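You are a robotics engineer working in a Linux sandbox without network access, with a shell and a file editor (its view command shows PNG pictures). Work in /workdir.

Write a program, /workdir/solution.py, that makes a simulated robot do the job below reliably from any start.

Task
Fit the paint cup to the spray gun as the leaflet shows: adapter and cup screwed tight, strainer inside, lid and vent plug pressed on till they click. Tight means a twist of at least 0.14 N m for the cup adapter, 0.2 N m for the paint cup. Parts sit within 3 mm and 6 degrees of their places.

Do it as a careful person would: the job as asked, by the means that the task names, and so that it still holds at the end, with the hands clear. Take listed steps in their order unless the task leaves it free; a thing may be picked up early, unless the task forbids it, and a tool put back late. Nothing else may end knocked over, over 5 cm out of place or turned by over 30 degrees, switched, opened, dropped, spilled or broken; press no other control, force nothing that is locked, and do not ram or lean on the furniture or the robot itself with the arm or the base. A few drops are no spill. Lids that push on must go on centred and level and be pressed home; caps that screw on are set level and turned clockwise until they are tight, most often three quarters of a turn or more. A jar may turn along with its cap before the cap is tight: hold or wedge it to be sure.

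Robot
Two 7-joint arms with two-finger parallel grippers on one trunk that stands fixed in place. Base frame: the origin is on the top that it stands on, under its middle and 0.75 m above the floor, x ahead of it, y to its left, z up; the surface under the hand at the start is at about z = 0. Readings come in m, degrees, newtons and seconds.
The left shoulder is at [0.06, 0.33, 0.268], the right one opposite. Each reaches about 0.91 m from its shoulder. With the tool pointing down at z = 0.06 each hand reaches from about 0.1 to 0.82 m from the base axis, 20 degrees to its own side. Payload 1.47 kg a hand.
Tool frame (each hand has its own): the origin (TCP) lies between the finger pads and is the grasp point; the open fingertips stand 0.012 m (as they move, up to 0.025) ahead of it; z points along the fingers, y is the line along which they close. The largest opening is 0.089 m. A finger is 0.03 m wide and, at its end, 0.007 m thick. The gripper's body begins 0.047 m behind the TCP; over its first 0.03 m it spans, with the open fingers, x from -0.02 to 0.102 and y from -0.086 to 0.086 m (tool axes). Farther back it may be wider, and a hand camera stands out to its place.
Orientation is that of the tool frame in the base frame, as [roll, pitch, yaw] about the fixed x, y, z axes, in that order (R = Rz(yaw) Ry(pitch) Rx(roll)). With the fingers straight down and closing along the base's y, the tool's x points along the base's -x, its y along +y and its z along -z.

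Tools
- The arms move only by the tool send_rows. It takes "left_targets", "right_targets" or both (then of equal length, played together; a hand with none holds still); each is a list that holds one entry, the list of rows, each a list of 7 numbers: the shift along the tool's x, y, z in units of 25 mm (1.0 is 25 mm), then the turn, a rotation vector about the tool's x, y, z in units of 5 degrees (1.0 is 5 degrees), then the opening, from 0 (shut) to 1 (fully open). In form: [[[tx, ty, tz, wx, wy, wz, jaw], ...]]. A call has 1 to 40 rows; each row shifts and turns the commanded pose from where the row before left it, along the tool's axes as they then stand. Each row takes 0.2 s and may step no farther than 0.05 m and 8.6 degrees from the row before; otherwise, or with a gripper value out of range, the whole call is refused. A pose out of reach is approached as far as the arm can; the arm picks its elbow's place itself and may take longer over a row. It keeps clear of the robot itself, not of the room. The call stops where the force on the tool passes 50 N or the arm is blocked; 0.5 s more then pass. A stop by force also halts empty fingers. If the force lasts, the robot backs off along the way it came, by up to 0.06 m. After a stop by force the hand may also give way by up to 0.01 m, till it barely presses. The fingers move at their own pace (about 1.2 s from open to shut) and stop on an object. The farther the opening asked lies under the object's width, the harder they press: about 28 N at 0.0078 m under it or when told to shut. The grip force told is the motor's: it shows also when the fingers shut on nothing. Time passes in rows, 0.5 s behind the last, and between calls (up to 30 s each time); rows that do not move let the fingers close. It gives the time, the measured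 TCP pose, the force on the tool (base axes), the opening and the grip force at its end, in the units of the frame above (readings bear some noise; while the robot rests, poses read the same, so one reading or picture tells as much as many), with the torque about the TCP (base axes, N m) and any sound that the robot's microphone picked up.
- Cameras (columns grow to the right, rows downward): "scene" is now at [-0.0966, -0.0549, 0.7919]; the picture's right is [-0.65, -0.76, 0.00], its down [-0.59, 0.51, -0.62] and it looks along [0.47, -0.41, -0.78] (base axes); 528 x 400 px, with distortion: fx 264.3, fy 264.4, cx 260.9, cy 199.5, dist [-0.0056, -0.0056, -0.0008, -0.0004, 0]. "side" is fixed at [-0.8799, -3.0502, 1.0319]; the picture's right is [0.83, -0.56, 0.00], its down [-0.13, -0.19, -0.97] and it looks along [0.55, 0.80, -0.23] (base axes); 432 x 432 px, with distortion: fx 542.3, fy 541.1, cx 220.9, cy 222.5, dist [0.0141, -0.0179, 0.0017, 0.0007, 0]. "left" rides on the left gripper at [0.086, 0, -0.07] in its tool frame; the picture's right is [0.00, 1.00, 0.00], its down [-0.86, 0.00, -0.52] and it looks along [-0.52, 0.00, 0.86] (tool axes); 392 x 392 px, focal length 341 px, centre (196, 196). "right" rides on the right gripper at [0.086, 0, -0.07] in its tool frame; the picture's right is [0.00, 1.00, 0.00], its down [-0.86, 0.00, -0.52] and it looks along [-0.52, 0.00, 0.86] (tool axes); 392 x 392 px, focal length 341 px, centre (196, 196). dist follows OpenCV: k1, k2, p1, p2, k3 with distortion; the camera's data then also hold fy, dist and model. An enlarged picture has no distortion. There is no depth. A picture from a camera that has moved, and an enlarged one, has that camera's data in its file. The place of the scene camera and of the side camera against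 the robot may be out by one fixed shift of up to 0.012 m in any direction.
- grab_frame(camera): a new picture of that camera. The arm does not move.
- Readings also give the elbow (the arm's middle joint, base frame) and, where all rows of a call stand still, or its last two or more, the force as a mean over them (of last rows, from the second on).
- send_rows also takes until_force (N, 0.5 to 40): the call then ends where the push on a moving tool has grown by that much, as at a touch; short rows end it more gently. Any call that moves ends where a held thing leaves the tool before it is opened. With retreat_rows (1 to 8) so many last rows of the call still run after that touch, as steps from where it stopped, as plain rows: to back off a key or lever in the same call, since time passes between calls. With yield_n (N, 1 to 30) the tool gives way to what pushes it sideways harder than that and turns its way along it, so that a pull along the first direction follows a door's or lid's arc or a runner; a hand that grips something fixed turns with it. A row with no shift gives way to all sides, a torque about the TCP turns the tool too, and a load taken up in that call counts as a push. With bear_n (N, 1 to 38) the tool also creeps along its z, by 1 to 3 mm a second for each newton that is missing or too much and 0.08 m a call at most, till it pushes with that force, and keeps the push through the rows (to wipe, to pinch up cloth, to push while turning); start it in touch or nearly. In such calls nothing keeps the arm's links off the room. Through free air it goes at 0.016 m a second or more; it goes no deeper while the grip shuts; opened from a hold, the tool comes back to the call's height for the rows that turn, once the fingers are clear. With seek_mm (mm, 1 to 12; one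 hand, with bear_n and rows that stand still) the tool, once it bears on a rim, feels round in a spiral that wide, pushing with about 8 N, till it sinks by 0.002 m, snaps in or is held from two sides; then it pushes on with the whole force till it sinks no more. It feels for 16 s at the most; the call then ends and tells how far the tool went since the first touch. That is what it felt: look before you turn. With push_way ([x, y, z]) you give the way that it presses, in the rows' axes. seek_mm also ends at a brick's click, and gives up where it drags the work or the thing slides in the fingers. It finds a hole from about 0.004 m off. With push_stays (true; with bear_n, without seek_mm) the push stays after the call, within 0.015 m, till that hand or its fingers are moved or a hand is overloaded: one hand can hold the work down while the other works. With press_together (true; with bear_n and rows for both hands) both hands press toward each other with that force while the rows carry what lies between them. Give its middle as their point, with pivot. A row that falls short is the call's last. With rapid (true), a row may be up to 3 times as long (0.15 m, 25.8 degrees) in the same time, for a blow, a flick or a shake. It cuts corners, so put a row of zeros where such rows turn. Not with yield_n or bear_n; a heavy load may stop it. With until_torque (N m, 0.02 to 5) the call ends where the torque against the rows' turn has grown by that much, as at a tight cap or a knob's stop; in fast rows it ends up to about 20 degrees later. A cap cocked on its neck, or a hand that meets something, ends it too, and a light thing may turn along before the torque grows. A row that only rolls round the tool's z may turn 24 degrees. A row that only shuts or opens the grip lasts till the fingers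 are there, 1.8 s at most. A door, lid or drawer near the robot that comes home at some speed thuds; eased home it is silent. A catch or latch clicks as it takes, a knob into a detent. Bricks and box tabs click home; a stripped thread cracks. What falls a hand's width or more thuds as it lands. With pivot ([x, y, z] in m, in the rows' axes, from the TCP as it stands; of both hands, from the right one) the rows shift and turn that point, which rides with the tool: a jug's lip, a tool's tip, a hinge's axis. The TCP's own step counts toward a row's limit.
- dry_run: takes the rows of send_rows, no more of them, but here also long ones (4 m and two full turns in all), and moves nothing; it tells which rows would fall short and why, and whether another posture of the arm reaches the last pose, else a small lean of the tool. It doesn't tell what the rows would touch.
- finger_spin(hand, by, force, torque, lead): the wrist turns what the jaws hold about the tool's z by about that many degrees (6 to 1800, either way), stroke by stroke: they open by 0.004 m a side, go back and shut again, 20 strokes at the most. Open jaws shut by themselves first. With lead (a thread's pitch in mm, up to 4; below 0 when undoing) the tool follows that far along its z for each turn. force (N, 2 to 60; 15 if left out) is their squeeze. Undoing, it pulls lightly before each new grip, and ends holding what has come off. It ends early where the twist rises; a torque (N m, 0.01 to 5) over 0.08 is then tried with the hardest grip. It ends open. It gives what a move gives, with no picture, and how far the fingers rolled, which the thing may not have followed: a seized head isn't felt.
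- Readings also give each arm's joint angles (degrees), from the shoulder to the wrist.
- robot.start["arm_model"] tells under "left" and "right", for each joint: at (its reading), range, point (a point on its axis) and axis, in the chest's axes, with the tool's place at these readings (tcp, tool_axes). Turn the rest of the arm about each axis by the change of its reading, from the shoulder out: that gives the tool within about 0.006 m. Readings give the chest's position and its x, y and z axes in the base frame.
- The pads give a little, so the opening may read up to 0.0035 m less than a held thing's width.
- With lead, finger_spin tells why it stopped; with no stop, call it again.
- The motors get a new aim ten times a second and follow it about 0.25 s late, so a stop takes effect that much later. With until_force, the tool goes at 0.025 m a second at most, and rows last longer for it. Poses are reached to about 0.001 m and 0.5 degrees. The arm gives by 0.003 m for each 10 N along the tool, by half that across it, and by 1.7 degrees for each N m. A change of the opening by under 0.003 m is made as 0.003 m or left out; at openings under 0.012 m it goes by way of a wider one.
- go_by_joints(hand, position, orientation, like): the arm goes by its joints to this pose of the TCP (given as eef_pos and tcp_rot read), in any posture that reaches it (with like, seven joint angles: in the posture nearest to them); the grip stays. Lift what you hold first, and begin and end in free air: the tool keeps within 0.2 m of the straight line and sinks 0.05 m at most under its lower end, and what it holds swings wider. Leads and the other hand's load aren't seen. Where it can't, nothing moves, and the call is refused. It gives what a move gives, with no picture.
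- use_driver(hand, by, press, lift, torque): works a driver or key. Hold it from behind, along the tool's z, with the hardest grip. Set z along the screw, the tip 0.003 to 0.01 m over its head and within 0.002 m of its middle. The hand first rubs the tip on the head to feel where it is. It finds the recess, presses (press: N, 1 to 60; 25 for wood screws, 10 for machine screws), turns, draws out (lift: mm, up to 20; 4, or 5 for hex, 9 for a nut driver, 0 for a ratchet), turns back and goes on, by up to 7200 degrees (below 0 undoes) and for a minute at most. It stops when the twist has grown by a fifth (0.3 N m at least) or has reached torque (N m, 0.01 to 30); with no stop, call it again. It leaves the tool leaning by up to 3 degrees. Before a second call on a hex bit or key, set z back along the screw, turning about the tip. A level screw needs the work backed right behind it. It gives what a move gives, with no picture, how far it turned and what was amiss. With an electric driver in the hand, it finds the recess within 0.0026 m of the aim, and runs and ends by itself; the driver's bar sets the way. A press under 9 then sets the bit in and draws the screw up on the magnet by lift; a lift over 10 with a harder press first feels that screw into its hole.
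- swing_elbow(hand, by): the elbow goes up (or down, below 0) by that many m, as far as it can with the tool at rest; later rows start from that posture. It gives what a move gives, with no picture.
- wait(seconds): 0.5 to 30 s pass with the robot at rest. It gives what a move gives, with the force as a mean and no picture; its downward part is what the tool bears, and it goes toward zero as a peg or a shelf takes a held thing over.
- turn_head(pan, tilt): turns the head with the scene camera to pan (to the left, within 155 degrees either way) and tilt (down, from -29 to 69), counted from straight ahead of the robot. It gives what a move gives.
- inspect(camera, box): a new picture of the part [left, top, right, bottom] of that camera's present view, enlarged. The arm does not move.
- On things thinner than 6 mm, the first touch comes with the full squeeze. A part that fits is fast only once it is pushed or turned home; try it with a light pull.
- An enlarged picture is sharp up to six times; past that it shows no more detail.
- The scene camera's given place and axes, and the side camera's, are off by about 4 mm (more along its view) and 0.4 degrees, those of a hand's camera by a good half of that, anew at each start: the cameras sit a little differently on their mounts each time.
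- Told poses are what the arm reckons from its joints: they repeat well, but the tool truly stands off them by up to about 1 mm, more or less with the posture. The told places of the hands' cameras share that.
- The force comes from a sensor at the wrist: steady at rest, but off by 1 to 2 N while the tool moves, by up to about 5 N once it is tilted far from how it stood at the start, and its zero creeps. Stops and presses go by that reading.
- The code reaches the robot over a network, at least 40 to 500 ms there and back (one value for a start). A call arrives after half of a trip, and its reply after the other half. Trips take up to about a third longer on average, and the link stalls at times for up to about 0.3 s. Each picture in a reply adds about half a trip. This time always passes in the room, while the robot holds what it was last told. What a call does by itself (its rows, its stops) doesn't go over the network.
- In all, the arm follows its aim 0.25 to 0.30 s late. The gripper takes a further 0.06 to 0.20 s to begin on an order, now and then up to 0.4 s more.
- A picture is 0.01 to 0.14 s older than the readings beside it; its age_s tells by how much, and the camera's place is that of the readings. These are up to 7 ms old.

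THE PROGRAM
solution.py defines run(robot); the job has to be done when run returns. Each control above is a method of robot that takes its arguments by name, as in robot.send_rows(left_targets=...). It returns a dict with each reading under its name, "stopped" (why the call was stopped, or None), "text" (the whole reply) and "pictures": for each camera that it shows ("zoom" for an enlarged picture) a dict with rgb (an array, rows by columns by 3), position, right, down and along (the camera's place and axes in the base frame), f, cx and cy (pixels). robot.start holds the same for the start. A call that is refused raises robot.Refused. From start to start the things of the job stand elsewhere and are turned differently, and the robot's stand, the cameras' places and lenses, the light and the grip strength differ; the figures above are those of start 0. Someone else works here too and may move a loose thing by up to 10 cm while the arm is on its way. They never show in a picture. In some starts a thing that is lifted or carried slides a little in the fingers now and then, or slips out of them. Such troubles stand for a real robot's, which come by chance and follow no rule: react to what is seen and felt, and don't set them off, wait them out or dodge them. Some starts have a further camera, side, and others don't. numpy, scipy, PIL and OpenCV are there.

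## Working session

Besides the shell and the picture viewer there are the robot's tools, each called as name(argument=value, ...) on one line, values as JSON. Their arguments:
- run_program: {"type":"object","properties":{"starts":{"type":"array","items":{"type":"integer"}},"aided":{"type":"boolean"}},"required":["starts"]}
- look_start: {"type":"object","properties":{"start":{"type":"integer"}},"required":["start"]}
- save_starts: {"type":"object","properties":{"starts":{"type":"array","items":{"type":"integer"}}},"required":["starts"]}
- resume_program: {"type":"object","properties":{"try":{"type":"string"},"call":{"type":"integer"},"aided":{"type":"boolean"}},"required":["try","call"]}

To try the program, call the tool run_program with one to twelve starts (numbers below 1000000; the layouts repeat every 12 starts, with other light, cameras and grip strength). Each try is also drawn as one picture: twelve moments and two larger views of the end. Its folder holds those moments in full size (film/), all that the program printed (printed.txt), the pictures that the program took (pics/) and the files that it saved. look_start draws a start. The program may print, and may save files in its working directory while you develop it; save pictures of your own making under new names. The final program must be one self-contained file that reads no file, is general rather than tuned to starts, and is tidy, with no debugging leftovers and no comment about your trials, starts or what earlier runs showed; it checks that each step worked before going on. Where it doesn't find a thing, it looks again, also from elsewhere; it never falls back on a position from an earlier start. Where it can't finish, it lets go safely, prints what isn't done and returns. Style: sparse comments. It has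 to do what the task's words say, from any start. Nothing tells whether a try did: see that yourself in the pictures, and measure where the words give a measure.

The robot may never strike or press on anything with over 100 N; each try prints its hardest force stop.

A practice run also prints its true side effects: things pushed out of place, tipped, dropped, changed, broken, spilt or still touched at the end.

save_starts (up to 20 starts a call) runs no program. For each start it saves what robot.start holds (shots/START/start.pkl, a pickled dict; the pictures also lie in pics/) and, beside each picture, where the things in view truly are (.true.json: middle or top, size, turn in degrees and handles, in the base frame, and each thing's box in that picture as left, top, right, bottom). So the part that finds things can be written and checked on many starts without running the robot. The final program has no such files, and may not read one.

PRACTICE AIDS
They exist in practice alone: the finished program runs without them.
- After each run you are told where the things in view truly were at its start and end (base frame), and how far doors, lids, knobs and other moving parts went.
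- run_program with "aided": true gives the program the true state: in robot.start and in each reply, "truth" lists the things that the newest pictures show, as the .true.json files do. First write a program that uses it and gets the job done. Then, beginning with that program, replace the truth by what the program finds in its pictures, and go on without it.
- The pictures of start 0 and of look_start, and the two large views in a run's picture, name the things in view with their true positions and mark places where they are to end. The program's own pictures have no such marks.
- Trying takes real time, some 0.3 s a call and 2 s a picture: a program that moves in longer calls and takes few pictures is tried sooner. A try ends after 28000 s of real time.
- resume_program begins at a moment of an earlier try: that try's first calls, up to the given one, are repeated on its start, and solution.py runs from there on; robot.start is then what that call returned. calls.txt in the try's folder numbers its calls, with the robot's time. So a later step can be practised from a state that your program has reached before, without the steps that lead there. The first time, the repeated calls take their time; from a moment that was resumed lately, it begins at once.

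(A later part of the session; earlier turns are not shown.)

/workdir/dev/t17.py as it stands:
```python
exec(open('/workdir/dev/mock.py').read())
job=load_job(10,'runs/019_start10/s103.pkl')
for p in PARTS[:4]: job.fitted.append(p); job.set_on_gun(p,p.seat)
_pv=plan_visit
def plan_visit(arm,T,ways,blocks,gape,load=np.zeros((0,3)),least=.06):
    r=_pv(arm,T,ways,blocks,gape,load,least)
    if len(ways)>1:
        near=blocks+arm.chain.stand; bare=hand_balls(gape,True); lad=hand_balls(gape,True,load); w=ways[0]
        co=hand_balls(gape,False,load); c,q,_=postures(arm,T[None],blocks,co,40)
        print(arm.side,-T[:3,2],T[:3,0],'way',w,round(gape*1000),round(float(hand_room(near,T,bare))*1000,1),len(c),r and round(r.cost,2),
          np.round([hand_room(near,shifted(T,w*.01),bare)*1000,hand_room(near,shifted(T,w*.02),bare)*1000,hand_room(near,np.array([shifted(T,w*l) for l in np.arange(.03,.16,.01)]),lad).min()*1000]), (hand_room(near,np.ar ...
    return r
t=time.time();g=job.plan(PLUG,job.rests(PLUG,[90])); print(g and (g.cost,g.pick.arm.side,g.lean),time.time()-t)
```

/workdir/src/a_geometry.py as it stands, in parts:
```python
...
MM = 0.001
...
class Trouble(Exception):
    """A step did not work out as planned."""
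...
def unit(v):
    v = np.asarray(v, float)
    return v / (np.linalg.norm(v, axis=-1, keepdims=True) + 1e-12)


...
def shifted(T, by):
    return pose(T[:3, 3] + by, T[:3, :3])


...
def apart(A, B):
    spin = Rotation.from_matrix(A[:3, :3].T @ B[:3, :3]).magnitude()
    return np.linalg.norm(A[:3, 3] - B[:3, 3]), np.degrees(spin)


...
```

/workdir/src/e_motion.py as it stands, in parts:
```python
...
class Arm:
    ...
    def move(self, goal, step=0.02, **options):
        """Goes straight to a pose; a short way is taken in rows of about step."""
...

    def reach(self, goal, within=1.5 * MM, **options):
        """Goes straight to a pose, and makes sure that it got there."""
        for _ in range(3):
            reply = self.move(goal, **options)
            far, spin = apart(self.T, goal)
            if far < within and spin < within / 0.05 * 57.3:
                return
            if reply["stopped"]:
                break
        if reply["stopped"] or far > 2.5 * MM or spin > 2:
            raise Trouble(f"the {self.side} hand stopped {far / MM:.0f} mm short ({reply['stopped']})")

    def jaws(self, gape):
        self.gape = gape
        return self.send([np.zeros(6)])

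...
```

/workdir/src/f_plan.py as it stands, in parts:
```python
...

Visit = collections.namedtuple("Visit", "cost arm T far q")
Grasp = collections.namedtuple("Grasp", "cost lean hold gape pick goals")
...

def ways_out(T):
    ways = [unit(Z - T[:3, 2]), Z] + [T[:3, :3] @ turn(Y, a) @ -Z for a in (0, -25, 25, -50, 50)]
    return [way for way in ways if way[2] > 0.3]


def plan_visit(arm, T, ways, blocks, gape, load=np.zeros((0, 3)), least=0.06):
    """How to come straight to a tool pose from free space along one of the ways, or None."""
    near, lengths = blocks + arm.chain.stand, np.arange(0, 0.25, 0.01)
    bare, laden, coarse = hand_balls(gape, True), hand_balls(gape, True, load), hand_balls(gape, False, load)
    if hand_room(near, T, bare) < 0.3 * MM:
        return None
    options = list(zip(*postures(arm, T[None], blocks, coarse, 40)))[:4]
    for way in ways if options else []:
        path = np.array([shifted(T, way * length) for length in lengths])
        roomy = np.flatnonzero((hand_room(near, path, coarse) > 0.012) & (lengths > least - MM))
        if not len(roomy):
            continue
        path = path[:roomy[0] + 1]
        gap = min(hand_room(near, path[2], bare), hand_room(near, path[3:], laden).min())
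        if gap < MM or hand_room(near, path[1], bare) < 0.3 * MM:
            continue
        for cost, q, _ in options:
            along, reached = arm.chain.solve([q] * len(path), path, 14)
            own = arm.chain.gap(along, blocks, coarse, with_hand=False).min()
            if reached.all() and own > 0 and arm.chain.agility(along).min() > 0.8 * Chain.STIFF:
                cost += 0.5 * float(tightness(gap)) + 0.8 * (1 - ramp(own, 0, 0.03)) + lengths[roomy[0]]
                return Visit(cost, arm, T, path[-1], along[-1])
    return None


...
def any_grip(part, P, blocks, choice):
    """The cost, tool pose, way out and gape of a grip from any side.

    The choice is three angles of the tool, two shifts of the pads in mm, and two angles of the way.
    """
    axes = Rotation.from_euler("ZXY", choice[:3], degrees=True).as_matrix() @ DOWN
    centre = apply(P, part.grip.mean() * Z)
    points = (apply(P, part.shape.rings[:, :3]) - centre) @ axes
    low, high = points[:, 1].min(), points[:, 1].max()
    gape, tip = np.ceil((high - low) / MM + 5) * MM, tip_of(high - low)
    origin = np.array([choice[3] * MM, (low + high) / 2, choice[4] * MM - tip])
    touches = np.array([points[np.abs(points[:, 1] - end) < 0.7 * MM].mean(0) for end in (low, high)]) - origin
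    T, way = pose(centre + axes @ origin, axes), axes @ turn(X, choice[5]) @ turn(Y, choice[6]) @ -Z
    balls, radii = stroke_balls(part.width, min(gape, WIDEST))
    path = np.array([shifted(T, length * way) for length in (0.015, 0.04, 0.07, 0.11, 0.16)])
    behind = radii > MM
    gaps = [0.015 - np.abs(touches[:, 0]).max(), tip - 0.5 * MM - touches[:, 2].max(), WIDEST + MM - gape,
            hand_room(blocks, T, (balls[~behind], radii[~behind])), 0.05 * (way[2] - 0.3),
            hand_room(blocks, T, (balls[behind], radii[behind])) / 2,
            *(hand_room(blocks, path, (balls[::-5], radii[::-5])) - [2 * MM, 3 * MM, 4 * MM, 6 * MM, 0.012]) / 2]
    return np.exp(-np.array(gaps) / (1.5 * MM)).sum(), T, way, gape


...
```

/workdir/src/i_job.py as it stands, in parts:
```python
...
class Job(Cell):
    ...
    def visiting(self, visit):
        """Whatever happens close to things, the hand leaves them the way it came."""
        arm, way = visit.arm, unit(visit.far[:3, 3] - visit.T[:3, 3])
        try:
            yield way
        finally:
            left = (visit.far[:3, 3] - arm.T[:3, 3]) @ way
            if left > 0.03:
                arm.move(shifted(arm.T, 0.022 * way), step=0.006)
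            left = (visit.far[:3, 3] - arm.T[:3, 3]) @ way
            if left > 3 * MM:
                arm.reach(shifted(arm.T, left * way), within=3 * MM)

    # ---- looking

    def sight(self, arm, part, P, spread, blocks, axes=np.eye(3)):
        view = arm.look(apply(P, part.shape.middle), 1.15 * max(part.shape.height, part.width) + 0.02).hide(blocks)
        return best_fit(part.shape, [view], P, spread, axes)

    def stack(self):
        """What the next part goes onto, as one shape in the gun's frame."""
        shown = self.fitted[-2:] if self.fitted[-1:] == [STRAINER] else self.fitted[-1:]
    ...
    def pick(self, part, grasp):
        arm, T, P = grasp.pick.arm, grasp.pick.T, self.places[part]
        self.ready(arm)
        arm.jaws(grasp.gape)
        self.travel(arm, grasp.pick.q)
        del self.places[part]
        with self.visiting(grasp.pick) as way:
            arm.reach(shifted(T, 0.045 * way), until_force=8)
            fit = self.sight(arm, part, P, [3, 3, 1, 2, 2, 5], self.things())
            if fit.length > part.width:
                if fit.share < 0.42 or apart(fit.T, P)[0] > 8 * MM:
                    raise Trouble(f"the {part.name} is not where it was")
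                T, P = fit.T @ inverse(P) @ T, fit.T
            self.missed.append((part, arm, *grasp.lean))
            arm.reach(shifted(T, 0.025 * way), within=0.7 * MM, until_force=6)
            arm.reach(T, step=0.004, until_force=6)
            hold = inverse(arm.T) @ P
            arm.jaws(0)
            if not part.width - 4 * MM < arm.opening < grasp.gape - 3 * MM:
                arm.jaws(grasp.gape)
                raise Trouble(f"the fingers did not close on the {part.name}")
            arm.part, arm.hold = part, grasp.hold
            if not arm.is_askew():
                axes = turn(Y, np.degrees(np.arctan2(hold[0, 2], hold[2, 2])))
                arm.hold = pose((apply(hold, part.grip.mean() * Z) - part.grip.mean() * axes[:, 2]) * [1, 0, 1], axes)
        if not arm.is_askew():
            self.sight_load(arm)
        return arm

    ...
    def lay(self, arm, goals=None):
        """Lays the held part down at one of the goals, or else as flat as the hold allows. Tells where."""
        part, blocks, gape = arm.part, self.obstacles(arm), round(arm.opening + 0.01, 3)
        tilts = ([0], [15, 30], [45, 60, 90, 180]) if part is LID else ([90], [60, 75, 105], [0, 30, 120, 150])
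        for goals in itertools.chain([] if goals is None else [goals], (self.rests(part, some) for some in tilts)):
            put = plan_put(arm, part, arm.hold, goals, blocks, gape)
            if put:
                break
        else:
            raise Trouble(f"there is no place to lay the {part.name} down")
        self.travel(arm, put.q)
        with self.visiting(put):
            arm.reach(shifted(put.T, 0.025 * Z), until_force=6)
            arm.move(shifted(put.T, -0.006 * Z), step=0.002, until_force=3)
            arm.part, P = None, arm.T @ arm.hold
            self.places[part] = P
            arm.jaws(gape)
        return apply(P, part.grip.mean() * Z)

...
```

```bash
cd /workdir && python - <<'E'
def sub(f,a,b):
    s=open(f).read(); assert s.count(a)==1,(f,a,s.count(a)); open(f,'w').write(s.replace(a,b))
def cut(f,a,b,new):
    s=open(f).read(); i=s.index(a); j=s.index(b,i) if b else len(s); open(f,'w').write(s[:i]+new+s[j:])
sub('src/f_plan.py','"cost arm T far q"','"cost arm T way length q"')
sub('src/f_plan.py','''def ways_out(T):''','''def backed(T, way, length):
    """A tool pose drawn back along a way; at first the pads keep to their planes, to clear what is between them."""
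    return shifted(T, way * length - T[:3, 1] * (T[:3, 1] @ way) * min(length, 0.015))


def ways_out(T):''')
sub('src/f_plan.py','path = np.array([shifted(T, way * length) for length in lengths])','path = np.array([backed(T, way, length) for length in lengths])')
sub('src/f_plan.py','Visit(cost, arm, T, path[-1], along[-1])','Visit(cost, arm, T, way, lengths[roomy[0]], along[-1])')
sub('src/f_plan.py','[shifted(T, length * way) for length in (0.015,','[backed(T, way, length) for length in (0.015,')
sub('src/f_plan.py','"""How to come straight to a tool pose','"""How to come to a tool pose')
cut('src/i_job.py','        arm, way = visit.arm, unit(','    # ---- looking','''        arm = visit.arm
        try:
            yield visit.way
        finally:
            out = max((arm.T[:3, 3] - visit.T[:3, 3]) @ visit.way, 0)
            for length, step in ((0.02, 0.006), (visit.length, 0.02)):
                if length > out + 3 * MM:
                    shift = backed(visit.T, visit.way, length) - backed(visit.T, visit.way, out)
                    arm.reach(shifted(arm.T, shift[:3, 3]), within=3 * MM, step=step)
                    out = length

''')
sub('src/i_job.py','arm.reach(shifted(T, 0.045 * way), until_force=8)','arm.reach(backed(T, way, 0.045), until_force=8)')
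sub('src/i_job.py','''            arm.reach(shifted(T, 0.025 * way), within=0.7 * MM, until_force=6)
            arm.reach(T, step=0.004, until_force=6)
''','''            for length in (0.03, 0.015):
                arm.reach(backed(T, way, length), within=0.7 * MM, until_force=6)
            arm.reach(T, within=MM, short=2.5 * MM, step=0.004, until_force=4)
''')
sub('src/i_job.py','''            arm.reach(shifted(put.T, 0.025 * Z), until_force=6)
            arm.move(shifted(put.T, -0.006 * Z), step=0.002, until_force=3)
''','''            arm.reach(backed(put.T, Z, 0.025), until_force=6)
            arm.move(shifted(arm.T, -0.031 * Z), step=0.002, until_force=3)
''')
cut('src/e_motion.py','    def reach(self','    def jaws(','''    def reach(self, goal, within=1.5 * MM, short=0.0, **options):
        """Goes straight to a pose, and makes sure that it got there; a touch may stop it this much short."""
        for _ in range(3):
            stopped = self.move(goal, **options)["stopped"]
            far, spin = apart(self.T, goal)
            if stopped or far < within and spin < np.degrees(within / 0.05):
                break
        if far > max(within, short if stopped else 2.5 * MM) or spin > max(2, np.degrees(within / 0.05)):
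            raise Trouble(f"the {self.side} hand stopped {far / MM:.0f} mm short ({stopped})")

''')
E
python dev/t17.py | cut -c1-190 | tail -12; grep -n "\.far" src/*.py dev/hooks.py;  python dev/t13.py 04 019_start1 019_start4
```

```text
left [-0.06 -0.41  0.91] [-0.13 -0.9  -0.42] way [-0.54 -0.53  0.66] 26 -0.3 7 None [ 7. 13. 14.] [ 9. 28. 24. 22. 33.]
right [-0.06 -0.4   0.91] [0.19 0.89 0.4 ] way [-0.52 -0.43  0.74] 27 0.1 1 None [ 7. 12. 12.] [10. 21. 38. 34. 38.]
left [-0.06 -0.4   0.91] [0.19 0.89 0.4 ] way [-0.52 -0.43  0.74] 27 0.1 3 None [ 7. 12. 12.] [10. 21. 38. 34. 38.]
right [-0.01 -0.17  0.98] [-0.07  0.98  0.17] way [-0.41 -0.27  0.87] 25 -0.3 25 None [ 6. 13. 12.] [ 8. 14. 26. 17.  9.]
left [-0.01 -0.17  0.98] [-0.07  0.98  0.17] way [-0.41 -0.27  0.87] 25 -0.3 3 None [ 6. 13. 12.] [ 8. 14. 26. 17.  9.]
right [-0.13 -0.73  0.67] [0.16 0.65 0.74] way [-0.42 -0.47  0.78] 27 0.3 0 None [ 7. 15. 12.] [ 7. 26. 28. 28. 35.]
left [-0.13 -0.73  0.67] [0.16 0.65 0.74] way [-0.42 -0.47  0.78] 27 0.3 6 None [ 7. 15.  6.] [ 7. 26.  4. -6.  2.]
right [-0.11 -0.65  0.75] [0.2  0.73 0.66] way [-0.29 -0.61  0.74] 27 0.2 1 None [ 8. 11. 13.] [15. 26. 20.  4.  6.]
left [-0.11 -0.65  0.75] [0.2  0.73 0.66] way [-0.29 -0.61  0.74] 27 0.2 9 None [  8.  11. -11.] [ 15.  23. -11. -29. -27.]
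right [-0.08 -0.54  0.84] [0.13 0.83 0.55] way [-0.47 -0.68  0.56] 26 -0.5 2 None [ 5. 11. 15.] [16. 36. 23.  9. 13.]
left [-0.08 -0.54  0.84] [0.13 0.83 0.55] way [-0.47 -0.68  0.56] 26 -0.5 2 None [ 5. 11.  5.] [ 16.  33.   4. -12. -12.]
None 33.52174258232117
== runs/019_start1
adapter 90 3.05 right lean 75 spin 180 hold [-9.85  0.   22.54] gape 39 pick 0.50 tilt 15 0.8s
nt plug 90 None 0.3s
   relay 2.76 left SKEW lean -12 spin -72 hold [ 9.63  9.32 21.84] gape 27 pick 1.09 tilt 12 9.3s
   to [-97.96 -70.19   7.33]
nt plug 90 None 0.1s
   relay 2.44 left lean 90 spin 180 hold [-10.2    0.    20.48] gape 29 pick 0.42 tilt 0 2.3s
   to [-80.51 -64.48   7.36]
nt plug 90 4.26 left lean 90 spin 180 hold [-24.2    0.    20.48] gape 22 pick 0.53 tilt 0 0.3s
== runs/019_start10
adapter 180 None 0.1s
   relay 6.37 right lean -120 spin 180 hold [13.86  0.   14.39] gape 32 pick 0.50 tilt 60 1.6s
   to [ 61.86 -79.12  12.15]
adapter 90 3.00 left lean 90 spin 180 hold [-24.4    0.    18.39] gape 39 pick 0.32 tilt 0 1.0s
nt plug 90 None 0.1s
   relay 8.68 right SKEW lean 10 spin -78 hold [ 2.14  6.9  22.9 ] gape 24 pick 2.26 tilt 10 32.8s
   to [ 65.26 -73.23   7.33]
nt plug 90 5.52 left lean 90 spin 190 hold [-24.2    0.    22.48] gape 22 pick 0.69 tilt 10 1.4s
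== runs/019_start4
adapter 90 3.24 right lean 90 spin 180 hold [-27.2    0.    16.39] gape 39 pick 0.59 tilt 0 0.3s
nt plug 90 None 0.5s
   relay 3.93 left lean -90 spin 10 hold [10.2   0.   22.48] gape 22 pick 0.69 tilt 10 1.6s
   to [-81.77 -49.74   7.33]
nt plug 90 None 0.1s
   relay 2.42 left lean 90 spin 180 hold [-10.2    0.    20.48] gape 29 pick 0.39 tilt 0 2.4s
   to [-99.5  -45.01   7.36]
nt plug 90 None 0.1s
   relay 2.49 left lean 90 spin 180 hold [-10.2    0.    20.48] gape 29 pick 0.34 tilt 0 1.6s
   to [-81.78 -40.24   7.36]
nt plug 90 None 0.1s
   relay 2.47 left lean -90 spin 0 hold [10.2   0.   20.48] gape 29 pick 0.44 tilt 0 1.7s
   to [-99.5  -45.01   7.33]
```

```bash
cd /workdir && wc -l src/* && ls dev && ls
```

```text
   93 src/a_geometry.py
  311 src/b_models.py
  181 src/c_vision.py
  117 src/d_arm.py
  151 src/e_motion.py
  255 src/f_plan.py
   98 src/g_find.py
  243 src/h_cell.py
  377 src/i_job.py
 1826 total
a.png
b.png
base.py
build.py
camoff.py
fing.py
geo.py
geo2.py
geo3.py
hooks.py
kin.py
lay.py
lib.py
m0.png
m1.png
mock.py
sheet.py
show.py
t1.py
t10.py
t11.py
t12.py
t13.py
t14.py
t15.py
t16.py
t17.py
t18.py
t19.py
t2.py
t3.py
t4.py
t5.py
t6.py
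t7.py
t8.py
t9.py
x1.py
x2.py
x3.py
x4.py
x5.py
x6.py
dev
pics
runs
shots
solution.py
src
src_old1
src_old2
start0
```

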